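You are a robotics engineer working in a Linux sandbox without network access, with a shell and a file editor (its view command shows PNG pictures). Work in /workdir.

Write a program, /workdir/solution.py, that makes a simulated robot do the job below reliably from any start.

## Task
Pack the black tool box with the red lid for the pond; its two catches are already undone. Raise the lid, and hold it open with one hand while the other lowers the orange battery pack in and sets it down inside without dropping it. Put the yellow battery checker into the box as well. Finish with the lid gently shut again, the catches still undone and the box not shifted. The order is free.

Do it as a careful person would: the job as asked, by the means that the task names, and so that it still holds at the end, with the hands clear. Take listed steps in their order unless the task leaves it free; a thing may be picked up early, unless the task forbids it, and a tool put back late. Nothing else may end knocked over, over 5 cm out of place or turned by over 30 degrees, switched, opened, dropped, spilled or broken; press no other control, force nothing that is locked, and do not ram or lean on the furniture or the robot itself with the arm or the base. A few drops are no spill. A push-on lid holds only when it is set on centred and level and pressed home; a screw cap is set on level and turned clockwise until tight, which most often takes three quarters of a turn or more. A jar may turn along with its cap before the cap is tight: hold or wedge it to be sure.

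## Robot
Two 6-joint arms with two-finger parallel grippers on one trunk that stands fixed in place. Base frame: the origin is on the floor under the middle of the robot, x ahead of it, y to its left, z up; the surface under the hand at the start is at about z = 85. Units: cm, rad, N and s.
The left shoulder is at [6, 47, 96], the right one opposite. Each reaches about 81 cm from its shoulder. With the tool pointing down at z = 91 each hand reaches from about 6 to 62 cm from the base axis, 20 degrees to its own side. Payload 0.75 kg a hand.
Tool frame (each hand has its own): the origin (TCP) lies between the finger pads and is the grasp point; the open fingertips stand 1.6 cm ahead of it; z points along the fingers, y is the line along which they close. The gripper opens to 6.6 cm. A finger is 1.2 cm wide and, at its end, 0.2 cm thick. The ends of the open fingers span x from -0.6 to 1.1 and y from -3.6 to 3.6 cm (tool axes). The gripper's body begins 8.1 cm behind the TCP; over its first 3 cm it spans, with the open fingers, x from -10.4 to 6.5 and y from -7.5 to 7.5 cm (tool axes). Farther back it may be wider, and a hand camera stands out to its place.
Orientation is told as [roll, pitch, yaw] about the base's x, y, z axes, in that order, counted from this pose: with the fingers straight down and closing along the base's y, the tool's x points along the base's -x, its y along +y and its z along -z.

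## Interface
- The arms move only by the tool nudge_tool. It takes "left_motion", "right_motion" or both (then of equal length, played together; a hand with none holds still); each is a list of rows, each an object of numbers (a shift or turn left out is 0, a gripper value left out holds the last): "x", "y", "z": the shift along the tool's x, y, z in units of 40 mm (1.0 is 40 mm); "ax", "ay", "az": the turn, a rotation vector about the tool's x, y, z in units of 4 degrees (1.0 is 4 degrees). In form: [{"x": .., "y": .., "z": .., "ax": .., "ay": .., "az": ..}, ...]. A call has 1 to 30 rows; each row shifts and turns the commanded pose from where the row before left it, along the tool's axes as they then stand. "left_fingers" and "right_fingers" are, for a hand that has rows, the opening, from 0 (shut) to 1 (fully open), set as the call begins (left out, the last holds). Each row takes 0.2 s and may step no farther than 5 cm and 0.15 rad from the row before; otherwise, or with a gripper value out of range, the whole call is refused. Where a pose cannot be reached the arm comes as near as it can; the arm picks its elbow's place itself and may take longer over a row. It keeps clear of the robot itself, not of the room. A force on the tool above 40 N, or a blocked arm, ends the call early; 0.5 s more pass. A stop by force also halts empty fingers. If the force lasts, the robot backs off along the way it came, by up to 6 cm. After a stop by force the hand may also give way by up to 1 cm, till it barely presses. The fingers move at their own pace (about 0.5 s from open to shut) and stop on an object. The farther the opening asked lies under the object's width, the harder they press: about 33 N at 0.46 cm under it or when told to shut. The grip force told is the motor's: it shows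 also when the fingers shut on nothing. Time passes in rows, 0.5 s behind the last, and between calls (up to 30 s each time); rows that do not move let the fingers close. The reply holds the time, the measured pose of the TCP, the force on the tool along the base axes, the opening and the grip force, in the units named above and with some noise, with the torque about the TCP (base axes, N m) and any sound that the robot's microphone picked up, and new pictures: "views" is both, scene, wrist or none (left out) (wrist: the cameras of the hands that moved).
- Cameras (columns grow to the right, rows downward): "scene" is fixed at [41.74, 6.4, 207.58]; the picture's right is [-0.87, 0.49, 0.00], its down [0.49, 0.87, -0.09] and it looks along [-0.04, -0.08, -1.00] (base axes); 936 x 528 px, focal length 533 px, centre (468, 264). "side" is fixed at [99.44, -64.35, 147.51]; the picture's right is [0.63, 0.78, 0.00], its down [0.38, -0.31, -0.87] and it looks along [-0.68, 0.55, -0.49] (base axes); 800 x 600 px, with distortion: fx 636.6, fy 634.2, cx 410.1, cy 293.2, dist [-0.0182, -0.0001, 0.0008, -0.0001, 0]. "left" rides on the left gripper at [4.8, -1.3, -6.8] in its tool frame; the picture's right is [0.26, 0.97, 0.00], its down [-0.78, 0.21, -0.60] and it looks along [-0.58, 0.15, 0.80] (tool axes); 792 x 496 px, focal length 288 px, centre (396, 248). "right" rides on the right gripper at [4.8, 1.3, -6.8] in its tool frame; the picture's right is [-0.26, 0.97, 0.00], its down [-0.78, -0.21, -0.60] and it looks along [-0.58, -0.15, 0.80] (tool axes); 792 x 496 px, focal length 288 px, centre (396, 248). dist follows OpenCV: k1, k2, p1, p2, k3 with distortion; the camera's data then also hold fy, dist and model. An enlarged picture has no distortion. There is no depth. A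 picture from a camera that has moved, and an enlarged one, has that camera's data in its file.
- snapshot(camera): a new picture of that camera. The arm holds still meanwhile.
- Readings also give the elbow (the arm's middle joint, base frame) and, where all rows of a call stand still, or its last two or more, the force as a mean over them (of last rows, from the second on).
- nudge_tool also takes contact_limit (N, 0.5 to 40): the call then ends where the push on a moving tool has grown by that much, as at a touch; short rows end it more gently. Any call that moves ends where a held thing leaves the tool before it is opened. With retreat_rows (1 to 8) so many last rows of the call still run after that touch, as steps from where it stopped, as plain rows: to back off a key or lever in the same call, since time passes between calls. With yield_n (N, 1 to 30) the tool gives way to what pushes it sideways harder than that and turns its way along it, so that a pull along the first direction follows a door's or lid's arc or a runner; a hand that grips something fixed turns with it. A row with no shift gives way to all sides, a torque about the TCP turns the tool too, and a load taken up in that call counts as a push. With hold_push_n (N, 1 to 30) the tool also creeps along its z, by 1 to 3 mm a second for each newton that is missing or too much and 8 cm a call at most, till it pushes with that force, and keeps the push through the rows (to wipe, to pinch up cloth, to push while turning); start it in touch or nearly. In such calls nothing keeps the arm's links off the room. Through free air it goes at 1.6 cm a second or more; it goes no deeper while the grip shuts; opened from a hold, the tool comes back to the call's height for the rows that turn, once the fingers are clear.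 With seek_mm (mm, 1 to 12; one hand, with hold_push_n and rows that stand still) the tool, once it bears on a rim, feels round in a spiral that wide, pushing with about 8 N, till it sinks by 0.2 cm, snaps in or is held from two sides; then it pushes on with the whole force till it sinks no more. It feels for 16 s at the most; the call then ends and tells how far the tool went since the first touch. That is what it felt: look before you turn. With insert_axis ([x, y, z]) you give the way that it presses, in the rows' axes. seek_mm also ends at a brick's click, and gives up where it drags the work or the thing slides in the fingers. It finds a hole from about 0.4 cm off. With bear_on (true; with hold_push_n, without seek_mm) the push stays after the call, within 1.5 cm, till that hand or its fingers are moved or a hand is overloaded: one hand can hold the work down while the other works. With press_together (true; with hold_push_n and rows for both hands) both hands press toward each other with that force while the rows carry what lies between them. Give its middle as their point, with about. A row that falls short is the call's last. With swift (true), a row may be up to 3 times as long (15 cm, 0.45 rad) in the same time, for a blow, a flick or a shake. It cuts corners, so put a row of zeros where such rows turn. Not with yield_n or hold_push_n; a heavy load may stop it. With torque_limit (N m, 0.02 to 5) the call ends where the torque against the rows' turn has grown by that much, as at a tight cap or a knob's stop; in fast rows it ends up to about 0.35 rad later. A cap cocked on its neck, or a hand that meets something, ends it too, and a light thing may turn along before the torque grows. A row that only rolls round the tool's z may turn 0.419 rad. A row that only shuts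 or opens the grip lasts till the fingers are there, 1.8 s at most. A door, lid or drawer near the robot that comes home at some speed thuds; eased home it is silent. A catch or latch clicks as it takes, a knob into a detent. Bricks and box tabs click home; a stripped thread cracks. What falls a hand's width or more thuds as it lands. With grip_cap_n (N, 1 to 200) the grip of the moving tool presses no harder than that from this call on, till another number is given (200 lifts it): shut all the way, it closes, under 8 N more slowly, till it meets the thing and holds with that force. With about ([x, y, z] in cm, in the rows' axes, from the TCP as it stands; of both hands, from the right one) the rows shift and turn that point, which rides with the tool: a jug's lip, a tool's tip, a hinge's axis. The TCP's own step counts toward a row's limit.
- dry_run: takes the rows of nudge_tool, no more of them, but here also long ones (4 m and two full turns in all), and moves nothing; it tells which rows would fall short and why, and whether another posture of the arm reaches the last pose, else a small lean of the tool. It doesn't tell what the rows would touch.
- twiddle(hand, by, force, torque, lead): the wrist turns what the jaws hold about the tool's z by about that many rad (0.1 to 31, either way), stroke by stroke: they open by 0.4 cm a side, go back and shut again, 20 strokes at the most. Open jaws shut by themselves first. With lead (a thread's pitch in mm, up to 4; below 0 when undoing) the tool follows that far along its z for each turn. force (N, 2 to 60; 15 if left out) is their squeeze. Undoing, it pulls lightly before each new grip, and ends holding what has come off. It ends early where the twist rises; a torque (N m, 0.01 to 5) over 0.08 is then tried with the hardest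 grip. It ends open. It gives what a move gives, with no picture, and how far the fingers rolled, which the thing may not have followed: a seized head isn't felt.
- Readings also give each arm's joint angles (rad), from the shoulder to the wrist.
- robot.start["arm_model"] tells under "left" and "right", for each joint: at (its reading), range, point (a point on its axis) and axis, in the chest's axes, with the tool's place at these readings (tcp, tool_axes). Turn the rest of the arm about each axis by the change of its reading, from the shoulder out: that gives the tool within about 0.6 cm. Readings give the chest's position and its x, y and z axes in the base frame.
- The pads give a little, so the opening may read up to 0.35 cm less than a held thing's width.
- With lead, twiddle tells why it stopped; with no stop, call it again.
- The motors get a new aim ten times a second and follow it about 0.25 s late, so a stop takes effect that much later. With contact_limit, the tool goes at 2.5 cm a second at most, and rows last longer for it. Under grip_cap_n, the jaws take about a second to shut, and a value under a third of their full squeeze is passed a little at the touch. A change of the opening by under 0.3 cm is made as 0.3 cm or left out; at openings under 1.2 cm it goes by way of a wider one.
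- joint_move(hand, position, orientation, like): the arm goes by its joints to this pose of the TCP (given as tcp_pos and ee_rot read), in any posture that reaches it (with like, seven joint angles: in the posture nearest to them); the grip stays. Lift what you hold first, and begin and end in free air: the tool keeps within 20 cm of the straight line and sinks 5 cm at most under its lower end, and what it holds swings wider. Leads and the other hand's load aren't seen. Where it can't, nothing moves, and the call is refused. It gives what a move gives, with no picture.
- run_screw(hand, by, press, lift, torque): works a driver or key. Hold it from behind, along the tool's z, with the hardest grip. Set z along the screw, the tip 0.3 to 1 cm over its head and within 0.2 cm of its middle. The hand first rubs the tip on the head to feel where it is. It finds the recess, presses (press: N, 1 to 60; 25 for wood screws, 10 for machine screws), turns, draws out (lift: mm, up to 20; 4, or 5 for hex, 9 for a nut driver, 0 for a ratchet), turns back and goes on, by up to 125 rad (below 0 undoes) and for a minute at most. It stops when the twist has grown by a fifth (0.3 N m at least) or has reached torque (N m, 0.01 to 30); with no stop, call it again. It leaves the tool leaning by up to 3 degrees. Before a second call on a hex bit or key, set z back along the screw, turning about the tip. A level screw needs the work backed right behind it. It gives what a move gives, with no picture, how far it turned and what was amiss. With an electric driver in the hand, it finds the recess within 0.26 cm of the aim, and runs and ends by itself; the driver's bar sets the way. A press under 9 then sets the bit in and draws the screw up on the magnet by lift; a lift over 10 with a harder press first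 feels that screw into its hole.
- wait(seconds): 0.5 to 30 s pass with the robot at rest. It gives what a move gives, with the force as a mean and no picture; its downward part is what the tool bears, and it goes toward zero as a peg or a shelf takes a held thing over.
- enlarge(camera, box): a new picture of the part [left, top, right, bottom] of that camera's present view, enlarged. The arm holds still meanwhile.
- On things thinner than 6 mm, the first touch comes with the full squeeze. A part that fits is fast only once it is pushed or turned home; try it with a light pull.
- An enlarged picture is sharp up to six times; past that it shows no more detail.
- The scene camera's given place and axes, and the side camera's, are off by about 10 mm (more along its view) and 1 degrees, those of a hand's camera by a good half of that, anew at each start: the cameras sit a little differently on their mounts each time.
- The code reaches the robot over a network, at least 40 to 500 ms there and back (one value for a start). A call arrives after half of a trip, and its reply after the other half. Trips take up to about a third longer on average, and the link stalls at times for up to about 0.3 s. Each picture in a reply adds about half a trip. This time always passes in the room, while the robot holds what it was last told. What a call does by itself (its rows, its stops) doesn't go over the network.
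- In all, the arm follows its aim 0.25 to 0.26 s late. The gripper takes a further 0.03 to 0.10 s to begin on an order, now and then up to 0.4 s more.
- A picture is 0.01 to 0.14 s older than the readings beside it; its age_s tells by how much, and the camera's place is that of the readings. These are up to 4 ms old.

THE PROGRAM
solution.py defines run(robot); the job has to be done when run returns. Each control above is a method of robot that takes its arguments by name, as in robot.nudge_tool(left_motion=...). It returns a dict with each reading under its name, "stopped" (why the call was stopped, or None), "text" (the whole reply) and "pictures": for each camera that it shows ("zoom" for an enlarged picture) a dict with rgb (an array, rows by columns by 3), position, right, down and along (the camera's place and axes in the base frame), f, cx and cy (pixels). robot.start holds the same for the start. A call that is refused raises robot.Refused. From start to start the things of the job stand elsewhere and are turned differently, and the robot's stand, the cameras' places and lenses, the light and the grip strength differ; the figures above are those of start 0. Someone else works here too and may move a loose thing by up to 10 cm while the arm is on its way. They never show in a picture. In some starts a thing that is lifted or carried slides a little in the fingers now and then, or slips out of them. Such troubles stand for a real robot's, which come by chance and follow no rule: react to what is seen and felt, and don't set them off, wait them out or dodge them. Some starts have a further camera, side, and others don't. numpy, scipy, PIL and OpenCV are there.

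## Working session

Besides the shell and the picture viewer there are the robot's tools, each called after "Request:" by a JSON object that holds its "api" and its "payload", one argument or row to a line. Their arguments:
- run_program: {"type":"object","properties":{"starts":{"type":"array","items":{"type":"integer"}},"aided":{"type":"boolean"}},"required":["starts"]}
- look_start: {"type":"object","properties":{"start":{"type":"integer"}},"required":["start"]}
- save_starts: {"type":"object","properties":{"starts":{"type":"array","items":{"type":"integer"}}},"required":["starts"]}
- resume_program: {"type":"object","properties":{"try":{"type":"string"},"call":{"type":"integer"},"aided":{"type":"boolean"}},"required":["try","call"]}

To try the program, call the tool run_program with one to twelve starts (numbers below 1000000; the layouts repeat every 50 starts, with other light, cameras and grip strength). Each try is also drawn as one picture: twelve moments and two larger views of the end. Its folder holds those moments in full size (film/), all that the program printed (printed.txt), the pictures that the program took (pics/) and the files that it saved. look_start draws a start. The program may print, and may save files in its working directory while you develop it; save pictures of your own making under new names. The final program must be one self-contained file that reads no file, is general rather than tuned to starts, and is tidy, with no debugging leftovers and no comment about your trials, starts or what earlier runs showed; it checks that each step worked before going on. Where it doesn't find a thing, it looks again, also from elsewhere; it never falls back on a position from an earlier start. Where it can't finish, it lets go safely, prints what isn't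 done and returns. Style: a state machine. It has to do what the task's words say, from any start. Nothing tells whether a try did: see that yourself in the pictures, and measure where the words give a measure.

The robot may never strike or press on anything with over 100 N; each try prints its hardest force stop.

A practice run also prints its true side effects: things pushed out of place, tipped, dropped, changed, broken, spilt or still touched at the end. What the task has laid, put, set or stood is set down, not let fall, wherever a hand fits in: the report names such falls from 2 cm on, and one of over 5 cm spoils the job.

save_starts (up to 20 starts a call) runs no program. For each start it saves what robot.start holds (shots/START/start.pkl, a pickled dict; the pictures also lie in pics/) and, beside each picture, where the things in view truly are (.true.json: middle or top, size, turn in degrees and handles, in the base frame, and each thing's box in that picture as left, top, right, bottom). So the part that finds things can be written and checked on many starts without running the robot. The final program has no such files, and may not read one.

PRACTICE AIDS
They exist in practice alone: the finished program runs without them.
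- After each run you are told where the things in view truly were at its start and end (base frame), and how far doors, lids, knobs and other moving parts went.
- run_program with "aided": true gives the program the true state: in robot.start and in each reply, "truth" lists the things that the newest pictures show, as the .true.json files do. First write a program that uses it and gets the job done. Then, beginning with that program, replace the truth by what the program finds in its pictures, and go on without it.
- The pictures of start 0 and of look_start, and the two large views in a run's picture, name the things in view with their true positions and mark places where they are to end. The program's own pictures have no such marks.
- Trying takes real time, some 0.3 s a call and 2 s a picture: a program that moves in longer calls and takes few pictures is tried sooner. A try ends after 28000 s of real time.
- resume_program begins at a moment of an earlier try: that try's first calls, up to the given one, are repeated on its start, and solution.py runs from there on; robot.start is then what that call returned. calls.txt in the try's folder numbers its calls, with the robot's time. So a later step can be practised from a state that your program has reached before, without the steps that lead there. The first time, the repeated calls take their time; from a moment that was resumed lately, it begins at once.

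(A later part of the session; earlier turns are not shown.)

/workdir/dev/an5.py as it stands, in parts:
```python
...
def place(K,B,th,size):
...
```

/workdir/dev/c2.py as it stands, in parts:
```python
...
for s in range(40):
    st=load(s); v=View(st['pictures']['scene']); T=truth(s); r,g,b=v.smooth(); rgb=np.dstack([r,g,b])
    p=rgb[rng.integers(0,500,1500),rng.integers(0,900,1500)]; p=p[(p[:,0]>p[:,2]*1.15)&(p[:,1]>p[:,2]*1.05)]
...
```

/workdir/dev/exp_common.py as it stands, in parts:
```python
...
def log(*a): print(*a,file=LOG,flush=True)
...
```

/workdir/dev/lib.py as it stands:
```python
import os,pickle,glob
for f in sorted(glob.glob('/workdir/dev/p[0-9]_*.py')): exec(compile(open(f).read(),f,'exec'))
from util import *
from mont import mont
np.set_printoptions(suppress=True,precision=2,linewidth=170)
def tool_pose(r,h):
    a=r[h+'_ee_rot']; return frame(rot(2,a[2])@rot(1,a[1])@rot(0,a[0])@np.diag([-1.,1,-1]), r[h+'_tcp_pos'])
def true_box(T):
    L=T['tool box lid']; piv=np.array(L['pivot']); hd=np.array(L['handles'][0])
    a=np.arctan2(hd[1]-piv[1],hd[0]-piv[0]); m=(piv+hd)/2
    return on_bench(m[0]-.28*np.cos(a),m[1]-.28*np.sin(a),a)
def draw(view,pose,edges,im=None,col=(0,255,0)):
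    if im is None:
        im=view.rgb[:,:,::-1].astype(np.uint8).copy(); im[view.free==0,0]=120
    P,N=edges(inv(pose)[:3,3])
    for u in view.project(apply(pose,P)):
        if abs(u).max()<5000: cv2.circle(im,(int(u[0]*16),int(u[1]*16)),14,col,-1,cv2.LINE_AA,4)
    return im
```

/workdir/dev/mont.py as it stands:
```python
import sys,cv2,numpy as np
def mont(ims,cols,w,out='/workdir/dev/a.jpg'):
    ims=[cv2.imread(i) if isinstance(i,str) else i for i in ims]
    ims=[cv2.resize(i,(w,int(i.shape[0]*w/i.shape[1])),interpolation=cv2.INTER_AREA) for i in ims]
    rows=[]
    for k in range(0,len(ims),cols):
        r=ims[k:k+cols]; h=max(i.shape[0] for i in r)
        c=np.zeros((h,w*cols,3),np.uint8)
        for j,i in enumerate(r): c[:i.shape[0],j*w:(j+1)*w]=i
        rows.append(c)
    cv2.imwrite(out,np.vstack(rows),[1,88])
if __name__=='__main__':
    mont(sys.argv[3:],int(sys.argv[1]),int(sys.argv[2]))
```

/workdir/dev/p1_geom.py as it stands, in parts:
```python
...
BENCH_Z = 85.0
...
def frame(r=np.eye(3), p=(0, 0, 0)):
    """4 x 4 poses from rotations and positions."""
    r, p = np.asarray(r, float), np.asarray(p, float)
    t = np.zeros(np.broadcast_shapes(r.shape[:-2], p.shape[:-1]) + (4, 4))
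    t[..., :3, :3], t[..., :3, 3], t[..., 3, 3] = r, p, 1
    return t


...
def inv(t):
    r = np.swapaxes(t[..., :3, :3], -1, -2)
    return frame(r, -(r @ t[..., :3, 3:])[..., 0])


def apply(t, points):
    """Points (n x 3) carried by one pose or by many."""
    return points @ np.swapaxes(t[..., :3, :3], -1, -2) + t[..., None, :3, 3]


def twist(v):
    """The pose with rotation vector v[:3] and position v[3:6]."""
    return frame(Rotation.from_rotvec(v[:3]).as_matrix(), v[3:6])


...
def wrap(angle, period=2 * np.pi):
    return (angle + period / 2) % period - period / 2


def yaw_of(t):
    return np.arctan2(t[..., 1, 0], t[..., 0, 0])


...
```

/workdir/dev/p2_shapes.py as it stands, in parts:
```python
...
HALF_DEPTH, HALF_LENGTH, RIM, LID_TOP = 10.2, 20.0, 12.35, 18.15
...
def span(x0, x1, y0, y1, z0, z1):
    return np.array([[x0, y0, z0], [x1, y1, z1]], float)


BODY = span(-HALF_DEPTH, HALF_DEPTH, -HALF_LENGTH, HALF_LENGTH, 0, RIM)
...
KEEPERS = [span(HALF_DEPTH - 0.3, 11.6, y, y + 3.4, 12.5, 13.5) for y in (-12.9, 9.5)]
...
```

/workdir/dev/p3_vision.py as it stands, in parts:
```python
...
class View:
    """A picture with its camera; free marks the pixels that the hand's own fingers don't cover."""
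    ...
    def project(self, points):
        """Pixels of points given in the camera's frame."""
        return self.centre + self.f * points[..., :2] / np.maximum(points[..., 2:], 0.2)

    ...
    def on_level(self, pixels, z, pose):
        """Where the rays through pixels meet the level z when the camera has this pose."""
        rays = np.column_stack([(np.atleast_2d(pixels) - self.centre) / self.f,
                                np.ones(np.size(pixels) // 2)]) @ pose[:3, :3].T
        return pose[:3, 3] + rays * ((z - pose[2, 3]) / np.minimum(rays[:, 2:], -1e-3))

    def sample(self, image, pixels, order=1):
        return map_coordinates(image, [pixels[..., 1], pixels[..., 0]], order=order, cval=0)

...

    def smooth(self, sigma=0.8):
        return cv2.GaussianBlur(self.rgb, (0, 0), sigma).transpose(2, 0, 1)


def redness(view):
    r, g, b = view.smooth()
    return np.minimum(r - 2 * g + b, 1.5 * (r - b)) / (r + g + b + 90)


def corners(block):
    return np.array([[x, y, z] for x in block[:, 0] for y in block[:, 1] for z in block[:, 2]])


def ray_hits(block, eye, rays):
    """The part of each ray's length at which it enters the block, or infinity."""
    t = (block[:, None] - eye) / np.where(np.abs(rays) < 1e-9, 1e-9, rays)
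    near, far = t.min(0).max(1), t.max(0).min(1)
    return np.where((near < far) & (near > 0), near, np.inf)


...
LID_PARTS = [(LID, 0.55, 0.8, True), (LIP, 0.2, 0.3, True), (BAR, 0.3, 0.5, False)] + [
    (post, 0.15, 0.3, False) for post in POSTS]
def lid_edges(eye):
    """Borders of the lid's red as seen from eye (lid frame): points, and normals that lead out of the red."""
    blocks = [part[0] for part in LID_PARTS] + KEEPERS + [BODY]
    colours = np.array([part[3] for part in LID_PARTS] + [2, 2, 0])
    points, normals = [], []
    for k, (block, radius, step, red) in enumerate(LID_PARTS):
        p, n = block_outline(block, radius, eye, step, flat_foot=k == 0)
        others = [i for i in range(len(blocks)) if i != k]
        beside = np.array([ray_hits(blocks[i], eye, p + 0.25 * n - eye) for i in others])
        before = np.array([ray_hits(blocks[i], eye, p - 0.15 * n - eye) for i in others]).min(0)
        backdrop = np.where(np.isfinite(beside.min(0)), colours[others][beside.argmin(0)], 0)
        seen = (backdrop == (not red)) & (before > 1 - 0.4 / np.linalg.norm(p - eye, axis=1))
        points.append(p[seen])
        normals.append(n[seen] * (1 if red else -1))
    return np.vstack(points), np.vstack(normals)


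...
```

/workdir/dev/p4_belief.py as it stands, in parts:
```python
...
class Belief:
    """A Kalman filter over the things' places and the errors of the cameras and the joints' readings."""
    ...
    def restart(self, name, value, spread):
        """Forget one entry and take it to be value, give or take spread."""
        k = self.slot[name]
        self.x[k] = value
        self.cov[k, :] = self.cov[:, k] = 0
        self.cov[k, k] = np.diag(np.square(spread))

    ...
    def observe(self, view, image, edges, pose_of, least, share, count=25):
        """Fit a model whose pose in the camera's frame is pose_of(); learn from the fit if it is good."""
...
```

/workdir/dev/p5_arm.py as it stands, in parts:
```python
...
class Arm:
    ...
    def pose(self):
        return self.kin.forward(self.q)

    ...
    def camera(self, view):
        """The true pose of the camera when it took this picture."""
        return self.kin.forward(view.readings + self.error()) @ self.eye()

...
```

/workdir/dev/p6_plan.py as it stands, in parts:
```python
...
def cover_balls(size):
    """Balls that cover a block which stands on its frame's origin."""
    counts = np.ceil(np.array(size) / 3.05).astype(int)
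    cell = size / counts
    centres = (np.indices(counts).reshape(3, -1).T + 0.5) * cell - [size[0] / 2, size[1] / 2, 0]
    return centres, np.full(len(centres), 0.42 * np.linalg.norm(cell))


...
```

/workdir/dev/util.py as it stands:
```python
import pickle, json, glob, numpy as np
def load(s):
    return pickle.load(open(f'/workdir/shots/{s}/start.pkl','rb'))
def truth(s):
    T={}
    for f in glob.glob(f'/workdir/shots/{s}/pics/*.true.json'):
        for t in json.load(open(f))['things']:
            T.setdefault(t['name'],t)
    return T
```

View /workdir/dev/a.jpg

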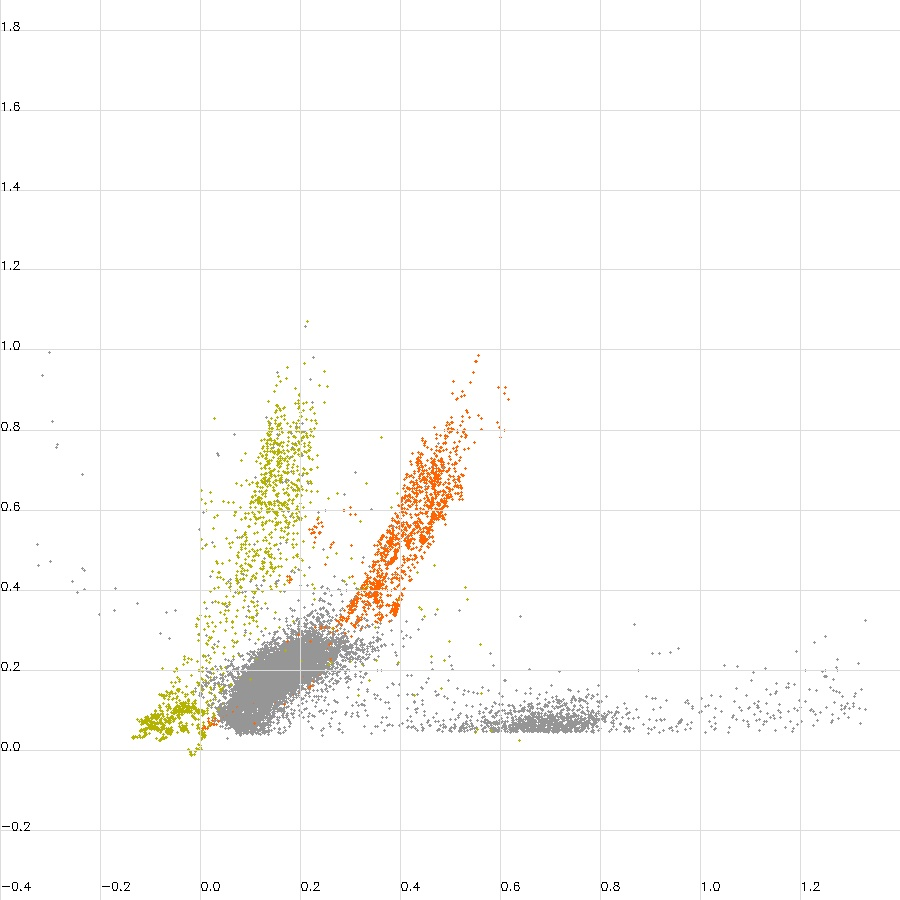

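```bash
cd /workdir/dev; python3 - <<'EOF'
s=open('p3_vision.py').read()
s=s.replace('''    def smooth(self, sigma=0.8):''','''    def cover_balls(self, centres, radii):
        """Mark these balls (camera frame) as in the way."""
        for centre, pixel, radius in zip(centres, self.project(centres), radii):
            if centre[2] > radius:
                size = self.f * radius * np.linalg.norm(centre) / centre[2] ** 2
                cv2.circle(self.free, tuple(int(c) for c in np.clip(pixel, -2e4, 2e4)), int(size), 0, -1)

    def smooth(self, sigma=0.8):''')
s=s.replace('''+ KEEPERS + [BODY]
    colours = np.array([part[3] for part in LID_PARTS] + [2, 2, 0])''','''+ KEEPERS
    colours = np.array([part[3] for part in LID_PARTS] + [2, 2])''')
s+='''

def tints(view):
    """The logarithms of red over green and of green over blue."""
    r, g, b = view.smooth() + 8
    return np.log(r / g), np.log(g / b)


def blobs(mask, close=3):
    """The convex outlines of a mask's patches, with the patches' areas."""
    mask = cv2.morphologyEx(mask.astype(np.uint8), cv2.MORPH_OPEN, np.ones((2, 2), np.uint8))
    mask = cv2.morphologyEx(mask, cv2.MORPH_CLOSE, np.ones((close, close), np.uint8))
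    for contour in cv2.findContours(mask, cv2.RETR_EXTERNAL, cv2.CHAIN_APPROX_SIMPLE)[0]:
        if cv2.contourArea(contour) > 15:
            yield cv2.convexHull(contour)[:, 0].astype(float), cv2.contourArea(contour)


def find_box(view, camera):
    """Place and turn of the red patch that best matches the shut lid, or None. It may be turned end for end."""
    red, best, least = redness(view), None, 5.0
    for level in (0.03, 0.05, 0.08, 0.12, 0.17):
        for hull, area in blobs(red > level, 7):
            outline = view.on_level(hull, BENCH_Z + LID_TOP - 1.5, camera)[:, :2].astype(np.float32)
            middle, sides, turn = cv2.minAreaRect(outline)
            filled = area / cv2.contourArea(hull.astype(np.float32))
            error = (abs(max(sides) - 2 * HALF_LENGTH - 0.6) + abs(min(sides) - 2 * HALF_DEPTH - 1.2)
                     + 10 * (1 - filled) + 10 * (1 - cv2.contourArea(outline) / (sides[0] * sides[1] + 1e-6)))
            if error < least:
                best, least = [*middle, np.radians(turn + 90 * (sides[0] > sides[1]))], error
    return best


def frontness(view, pose):
    """How much more the catches stand out at the box's front than at its back; pose is the box's, in the camera's frame."""
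    x, y = np.meshgrid(np.linspace(12.2, 15.2, 6), [-0.8, 0, 0.8])
    patch = np.column_stack([x.ravel(), y.ravel(), 9.4 - 0.33 * (x.ravel() - 10.5)])
    u, v = tints(view)
    colours, eye, signs = [3 * u, 3 * v, np.log(view.smooth().mean(0) + 20)], inv(pose)[:3, 3], []
    for face in (1, -1):
        contrasts = []
        for end in (-11.2, 11.2):
            points = (patch * [face, 1, 1] + np.outer([end, end - 4.5, end + 4.5], [0, 1, 0])[:, None]).reshape(-1, 3)
            pixels = view.project(apply(pose, points))
            hidden = ray_hits(span(-10.7, 10.7, -20, 20, 0, LID_TOP), eye, points - eye) < 1
            seen = ((view.sample(view.free, pixels, 0) > 0) & ~hidden).reshape(3, -1).all(0)
            if seen.sum() >= 6:
                means = np.array([view.sample(c, pixels).reshape(3, -1)[:, seen].mean(1) for c in colours]).T
                contrasts.append(min(0.8, np.linalg.norm(means[1:] - means[0], axis=1).min()))
        signs.append(sum(c - 0.2 for c in contrasts))
    return signs[0] - signs[1]


def clutter_map(view, camera, known):
    """A function that tells how far points are, seen from above, from anything on the bench that isn't
    bare wood and isn't one of the known bodies (their corners, base frame)."""
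    u, v = tints(view)
    wood = (u > 0.02) & (u < 0.4) & (v > 0.06) & (u < 2.2 * v) & (view.smooth().mean(0) > 45)
    wood = (wood | (view.smooth()[:2].min(0) > 225)).astype(np.uint8)
    for body in known:
        cv2.fillConvexPoly(wood, view.outline(apply(inv(camera), body)), 1)
    origin = np.array([-20, -100])
    cells = np.indices((120, 200)).transpose(1, 2, 0) + origin
    pixels = view.project(apply(inv(camera), np.dstack([cells, np.full(cells.shape[:2], BENCH_Z)])))
    bare = cv2.medianBlur(view.sample(wood, pixels, 0), 3)
    bench = np.zeros_like(bare)
    solid = cv2.morphologyEx(bare, cv2.MORPH_OPEN, np.ones((7, 7), np.uint8))
    cv2.fillConvexPoly(bench, cv2.convexHull(cv2.findNonZero(solid)), 1)
    return bare, bench
'''
open('p3_vision.py','w').write(s)
EOF
cat > c3.py <<'EOF'
from lib import *
ims=[];o=[]
for s in range(40):
    st=load(s); v=View(st['pictures']['scene']); T=truth(s); B=true_box(T)
    b=find_box(v,v.pose)
    if b is None: print(s,'none'); continue
    bel=Belief(); bel.restart('box',b,[1.5,1.5,.04])
    cam=lambda:v.pose@twist(bel['scene'])
    fr=frontness(v,inv(cam())@bel.place('box'))
    if fr<0: bel['box'][2]+=np.pi
    f=bel.observe(v,redness(v),lid_edges,lambda:inv(cam())@bel.place('lid'),.03,.4)
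    fr2=frontness(v,inv(cam())@bel.place('box'))
    o.append(f"{s}: {abs(fr):.1f}/{fr2:.1f} {f.share:.2f} {np.linalg.norm(bel['box'][:2]-B[:2,3]):.1f} {np.degrees(wrap(bel['box'][2]-yaw_of(B))):.0f}")
    if s<12 or s in(25,37,39,13):
        bare,bench=clutter_map(v,cam(),[apply(bel.place('box'),corners(span(-11,11,-21,21,0,19)))])
        ims.append(np.dstack([bare*200,bare*200,bench*200])[::-1,::-1].astype(np.uint8))
for k in range(0,40,5): print(' | '.join(o[k:k+5]))
mont(ims,4,400)
EOF
python3 c3.py
```

```text
2 none
17 none
18 none
31 none
0: 1.0/1.0 0.81 1.1 -1 | 1: 1.4/1.5 0.90 2.4 -0 | 3: 0.5/0.6 0.72 2.1 -1 | 4: 0.3/0.3 0.73 2.4 0 | 5: 1.0/1.2 0.82 1.3 -0
6: 1.0/1.1 0.93 2.5 0 | 7: 0.7/1.0 0.83 0.1 0 | 8: 0.8/0.1 0.73 0.8 -0 | 9: 1.0/1.0 0.86 1.7 -1 | 10: 0.8/1.0 0.78 2.4 1
11: 0.8/1.1 0.76 0.4 1 | 12: 1.0/1.2 0.80 1.7 2 | 13: 1.1/1.2 0.96 2.4 1 | 14: 1.0/1.2 0.84 2.6 0 | 15: 1.1/1.1 0.74 0.8 1
16: 1.5/1.5 0.86 0.4 -0 | 19: 1.0/1.2 0.77 2.5 0 | 20: 0.8/0.7 0.81 2.9 -1 | 21: 1.1/1.1 0.83 1.4 -0 | 22: 1.2/1.3 0.94 1.1 0
23: 1.1/1.2 0.78 2.1 0 | 24: 1.1/1.2 0.89 2.3 1 | 25: 0.6/0.9 0.73 1.1 -1 | 26: 1.1/1.2 0.78 1.4 0 | 27: 1.1/1.1 0.81 1.7 0
28: 0.9/1.2 0.89 1.1 1 | 29: 0.7/0.8 0.82 1.7 1 | 30: 0.9/1.1 0.79 1.8 -0 | 32: 1.2/1.2 0.77 1.6 -1 | 33: 0.3/0.5 0.92 1.5 1
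34: 1.1/1.0 0.80 2.7 1 | 35: 0.7/1.1 0.78 4.0 -1 | 36: 1.1/1.5 0.90 1.1 0 | 37: 0.3/0.9 0.90 2.9 -0 | 38: 0.7/1.2 0.81 2.9 -0
39: 0.8/1.1 0.90 0.7 -0
```

View /workdir/dev/a.jpg

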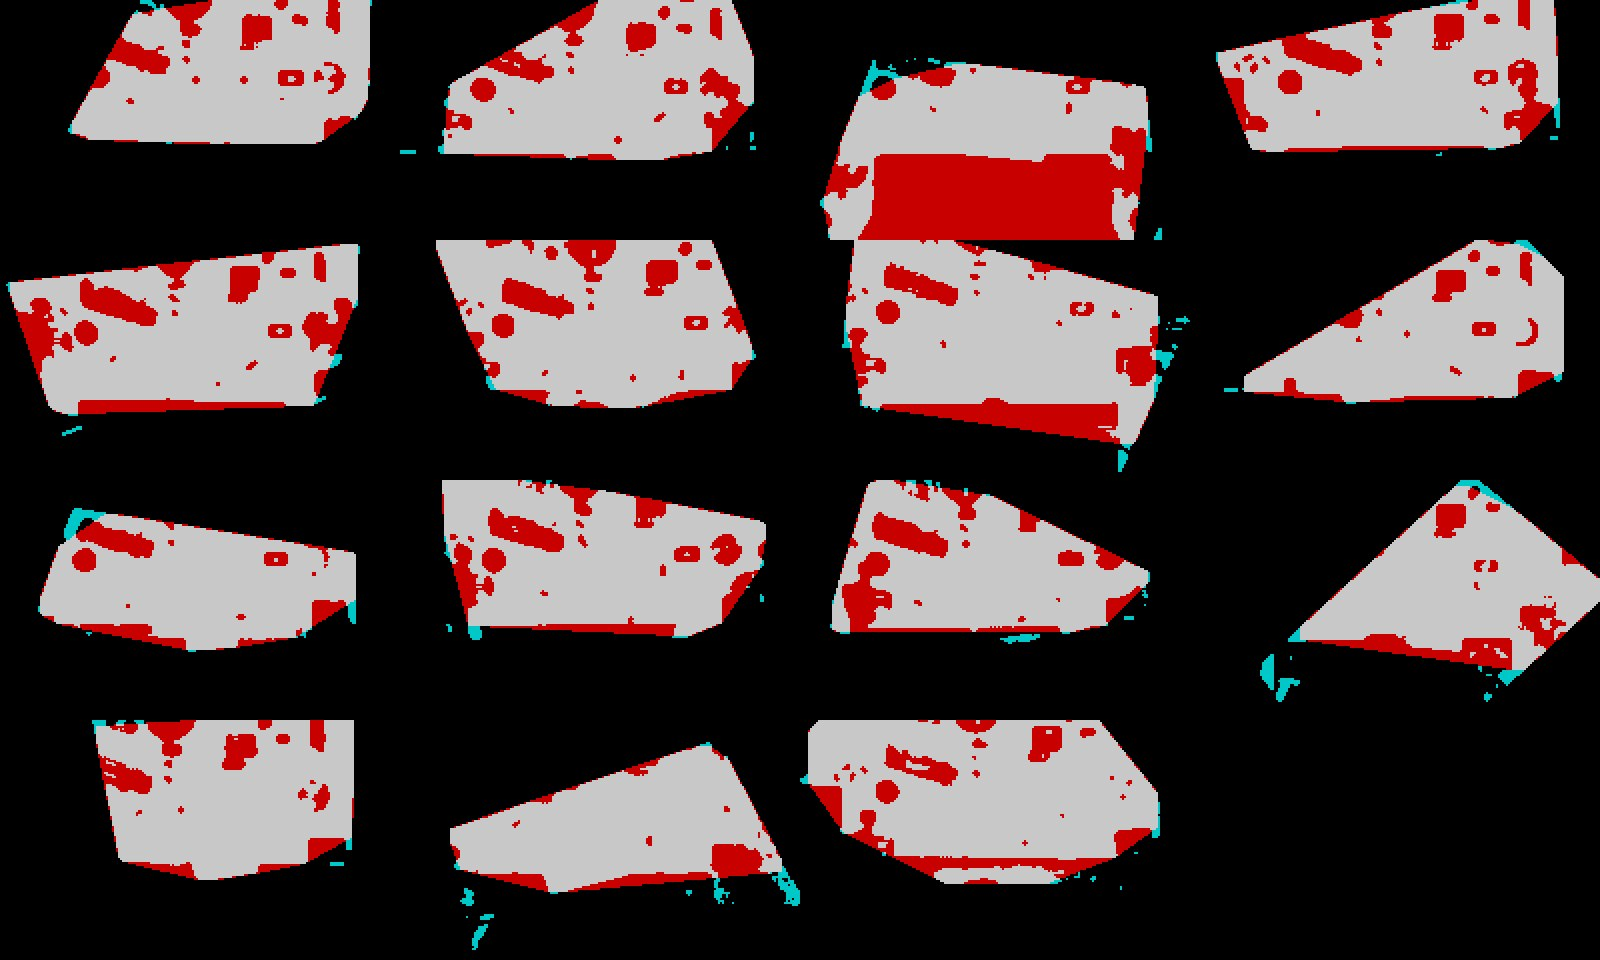

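```bash
cd /workdir/dev; cat > c4.py <<'EOF'
from lib import *
ims=[]
for s in (2,17,18,31):
    st=load(s); v=View(st['pictures']['scene']); red=redness(v)
    for level in (0.05,0.08, 0.12, 0.17):
        for hull, area in blobs(red > level, 7):
            outline = v.on_level(hull, BENCH_Z + LID_TOP - 1.5, v.pose)[:, :2].astype(np.float32)
            middle, sides, turn = cv2.minAreaRect(outline)
            if 30<max(sides)<50 and area>5000: print(s,level,np.round(sides,1),round(area / cv2.contourArea(hull.astype(np.float32)),2),round(cv2.contourArea(outline) / (sides[0] * sides[1]),2))
    ims.append(st['pictures']['scene']['rgb'][:,:,::-1].copy())
mont(ims,2,600)
EOF
python3 c4.py
```

```text
2 0.05 [41.4 25.7] 0.92 0.91
2 0.08 [41.4 25.5] 0.92 0.91
2 0.12 [41.3 25.2] 0.91 0.91
2 0.17 [41.2 24.9] 0.91 0.91
17 0.05 [44.1 23.5] 0.92 0.92
17 0.08 [44.  23.3] 0.92 0.91
17 0.12 [43.9 23.1] 0.91 0.91
17 0.17 [43.9 22.5] 0.61 0.87
18 0.05 [44.4 24.1] 0.94 0.93
18 0.08 [44.2 23.9] 0.93 0.93
18 0.12 [44.  23.7] 0.92 0.92
18 0.17 [43.7 23.4] 0.87 0.92
31 0.05 [48.5 27.4] 0.87 0.84
31 0.08 [27.2 46.2] 0.88 0.85
31 0.12 [46.2 27.1] 0.88 0.85
31 0.17 [45.9 26.8] 0.87 0.84
```

View /workdir/dev/a.jpg

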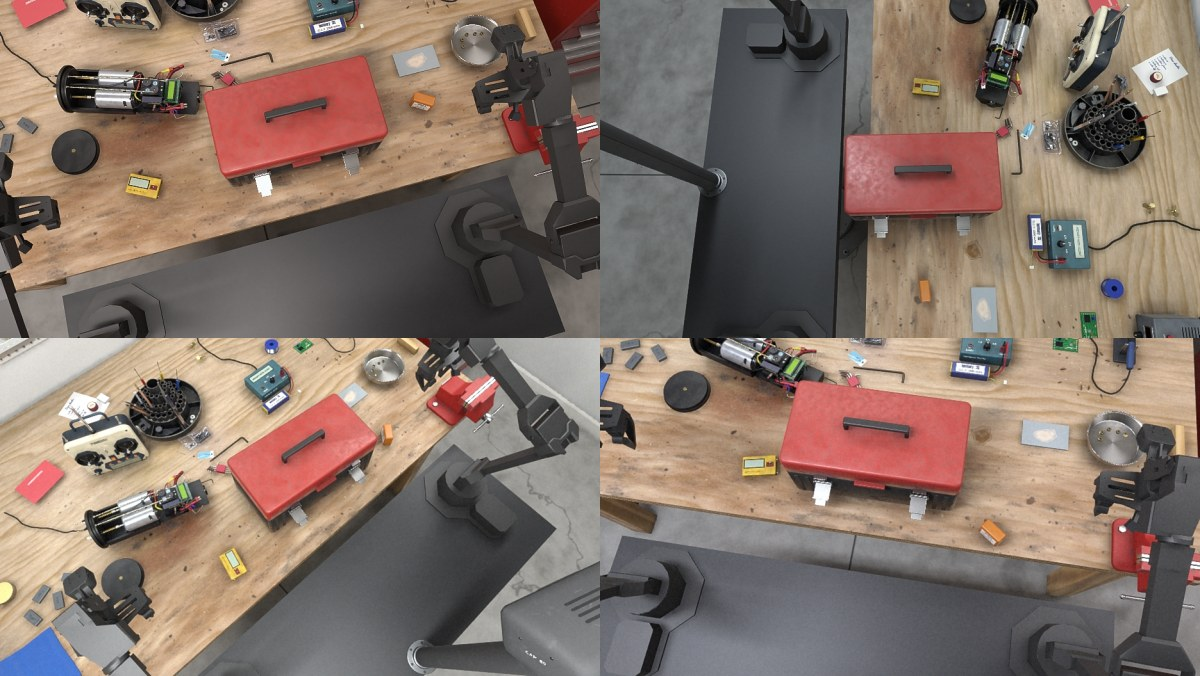

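```bash
cd /workdir/dev; python3 - <<'EOF'
s=open('p3_vision.py').read()
a=s.index('def blobs('); b=s.index('def frontness')
s=s[:a]+'''def blobs(mask, close, thinnest):
    """The convex outlines and the areas of a mask's patches, with gaps closed, holes filled and thin parts cut off."""
    def contours(m):
        return cv2.findContours(m, cv2.RETR_EXTERNAL, cv2.CHAIN_APPROX_SIMPLE)[0]

    mask = cv2.morphologyEx(mask.astype(np.uint8), cv2.MORPH_CLOSE, np.ones((close, close), np.uint8))
    cv2.drawContours(mask, contours(mask), -1, 1, -1)
    mask = cv2.morphologyEx(mask, cv2.MORPH_OPEN, cv2.getStructuringElement(cv2.MORPH_ELLIPSE, (thinnest, thinnest)))
    return [(cv2.convexHull(c)[:, 0].astype(float), cv2.contourArea(c)) for c in contours(mask) if cv2.contourArea(c) > 15]


def find_boxes(view, camera):
    """Places and turns of the red patches that match the shut lid, the best first. They may be turned end for end."""
    red, found = redness(view), []
    thinnest = 2 * int(3 * view.f / (camera[2, 3] - BENCH_Z - LID_TOP)) + 1
    for level in (0.03, 0.05, 0.08, 0.12, 0.17):
        for hull, area in blobs(red > level, 5, min(thinnest, 41)):
            outline = view.on_level(hull, BENCH_Z + LID_TOP - 2, camera)[:, :2].astype(np.float32)
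            middle, sides, turn = cv2.minAreaRect(outline)
            error = (abs(max(sides) - 2 * HALF_LENGTH - 0.6) + abs(min(sides) - 2 * HALF_DEPTH - 1.5)
                     + 10 * (1 - area / cv2.contourArea(hull.astype(np.float32))))
            if error < 8:
                found.append((error, [*middle, np.radians(turn + 90 * (sides[0] > sides[1]))]))
    return [place for _, place in sorted(found)]


'''+s[b:]
a=s.index('def clutter_map')
s=s[:a]+'''def clutter_map(view, camera, known):
    """A function that tells how far points are, seen from above, from all that isn't bare bench
    or one of the known bodies (their corners, base frame)."""
    u, v = tints(view)
    wood = (u > 0.02) & (u < 0.4) & (v > 0.06) & (u < 2.2 * v) & (view.smooth().mean(0) > 45)
    wood = (wood | (view.smooth()[:2].min(0) > 225)).astype(np.uint8)
    for body in known:
        cv2.fillConvexPoly(wood, view.outline(apply(inv(camera), body)), 1)
    size = np.array([120, 200])
    origin = np.array([-20, -100])
    cells = np.indices(size).transpose(1, 2, 0) + origin
    pixels = view.project(apply(inv(camera), np.dstack([cells, np.full(size, BENCH_Z)])))
    bare = cv2.morphologyEx(cv2.medianBlur(view.sample(wood, pixels, 0), 3), cv2.MORPH_CLOSE, np.ones((3, 3), np.uint8))
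    distance = cv2.distanceTransform(bare, cv2.DIST_L2, 5) - 0.5

    def clutter(points):
        cell = np.clip(np.rint(points[..., :2] - origin).astype(int), 0, size - 1)
        return distance[cell[..., 0], cell[..., 1]]
    return clutter
'''
open('p3_vision.py','w').write(s)
s=open('c3.py').read()
s=s.replace("b=find_box(v,v.pose)","b=(find_boxes(v,v.pose)+[None])[0]")
s=s[:s.index('    if s<12')]+"for k in range(0,40,8): print(' | '.join(o[k:k+8]))\n"
open('c3.py','w').write(s)
EOF
python3 c3.py
```

```text
0: 1.0/1.0 0.80 1.0 -1 | 1: 1.5/1.5 0.89 2.6 -0 | 2: 1.0/1.2 0.82 0.4 1 | 3: 0.6/0.6 0.72 2.0 -1 | 4: 0.3/0.3 0.69 2.6 0 | 5: 1.1/1.2 0.81 1.2 -0 | 6: 1.0/1.1 0.93 2.5 0 | 7: 0.8/1.0 0.83 0.2 0
8: 0.9/0.1 0.73 1.0 -0 | 9: 0.9/1.0 0.85 1.7 -1 | 10: 0.9/1.0 0.78 2.5 1 | 11: 0.9/1.1 0.75 0.3 1 | 12: 1.0/1.2 0.81 1.6 2 | 13: 1.2/1.2 0.94 2.3 1 | 14: 1.1/1.2 0.82 2.6 0 | 15: 1.1/1.1 0.75 0.7 1
16: 1.5/1.5 0.85 0.3 -0 | 17: 1.1/1.1 0.91 0.3 -0 | 18: 0.9/1.2 0.84 0.9 -0 | 19: 1.1/1.2 0.77 2.3 0 | 20: 0.8/0.7 0.84 2.9 -1 | 21: 1.1/1.1 0.83 1.4 -0 | 22: 1.3/1.3 0.95 1.0 0 | 23: 1.2/1.2 0.78 2.0 1
24: 1.2/1.2 0.89 2.2 1 | 25: 0.7/0.9 0.72 1.3 -1 | 26: 1.2/1.2 0.78 1.5 0 | 27: 1.1/1.1 0.83 1.6 0 | 28: 1.0/1.2 0.89 1.0 1 | 29: 0.8/0.8 0.83 1.5 1 | 30: 1.0/1.1 0.78 1.8 -0 | 31: 1.2/1.2 0.74 1.1 -0
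32: 1.2/1.2 0.79 1.5 -1 | 33: 0.4/0.5 0.91 1.4 1 | 34: 1.1/1.0 0.81 2.6 1 | 35: 0.9/1.1 0.78 3.7 -1 | 36: 1.3/1.5 0.91 1.2 0 | 37: 0.5/0.9 0.91 2.8 -0 | 38: 1.0/1.2 0.76 3.0 0 | 39: 1.0/1.1 0.89 0.6 -0
```

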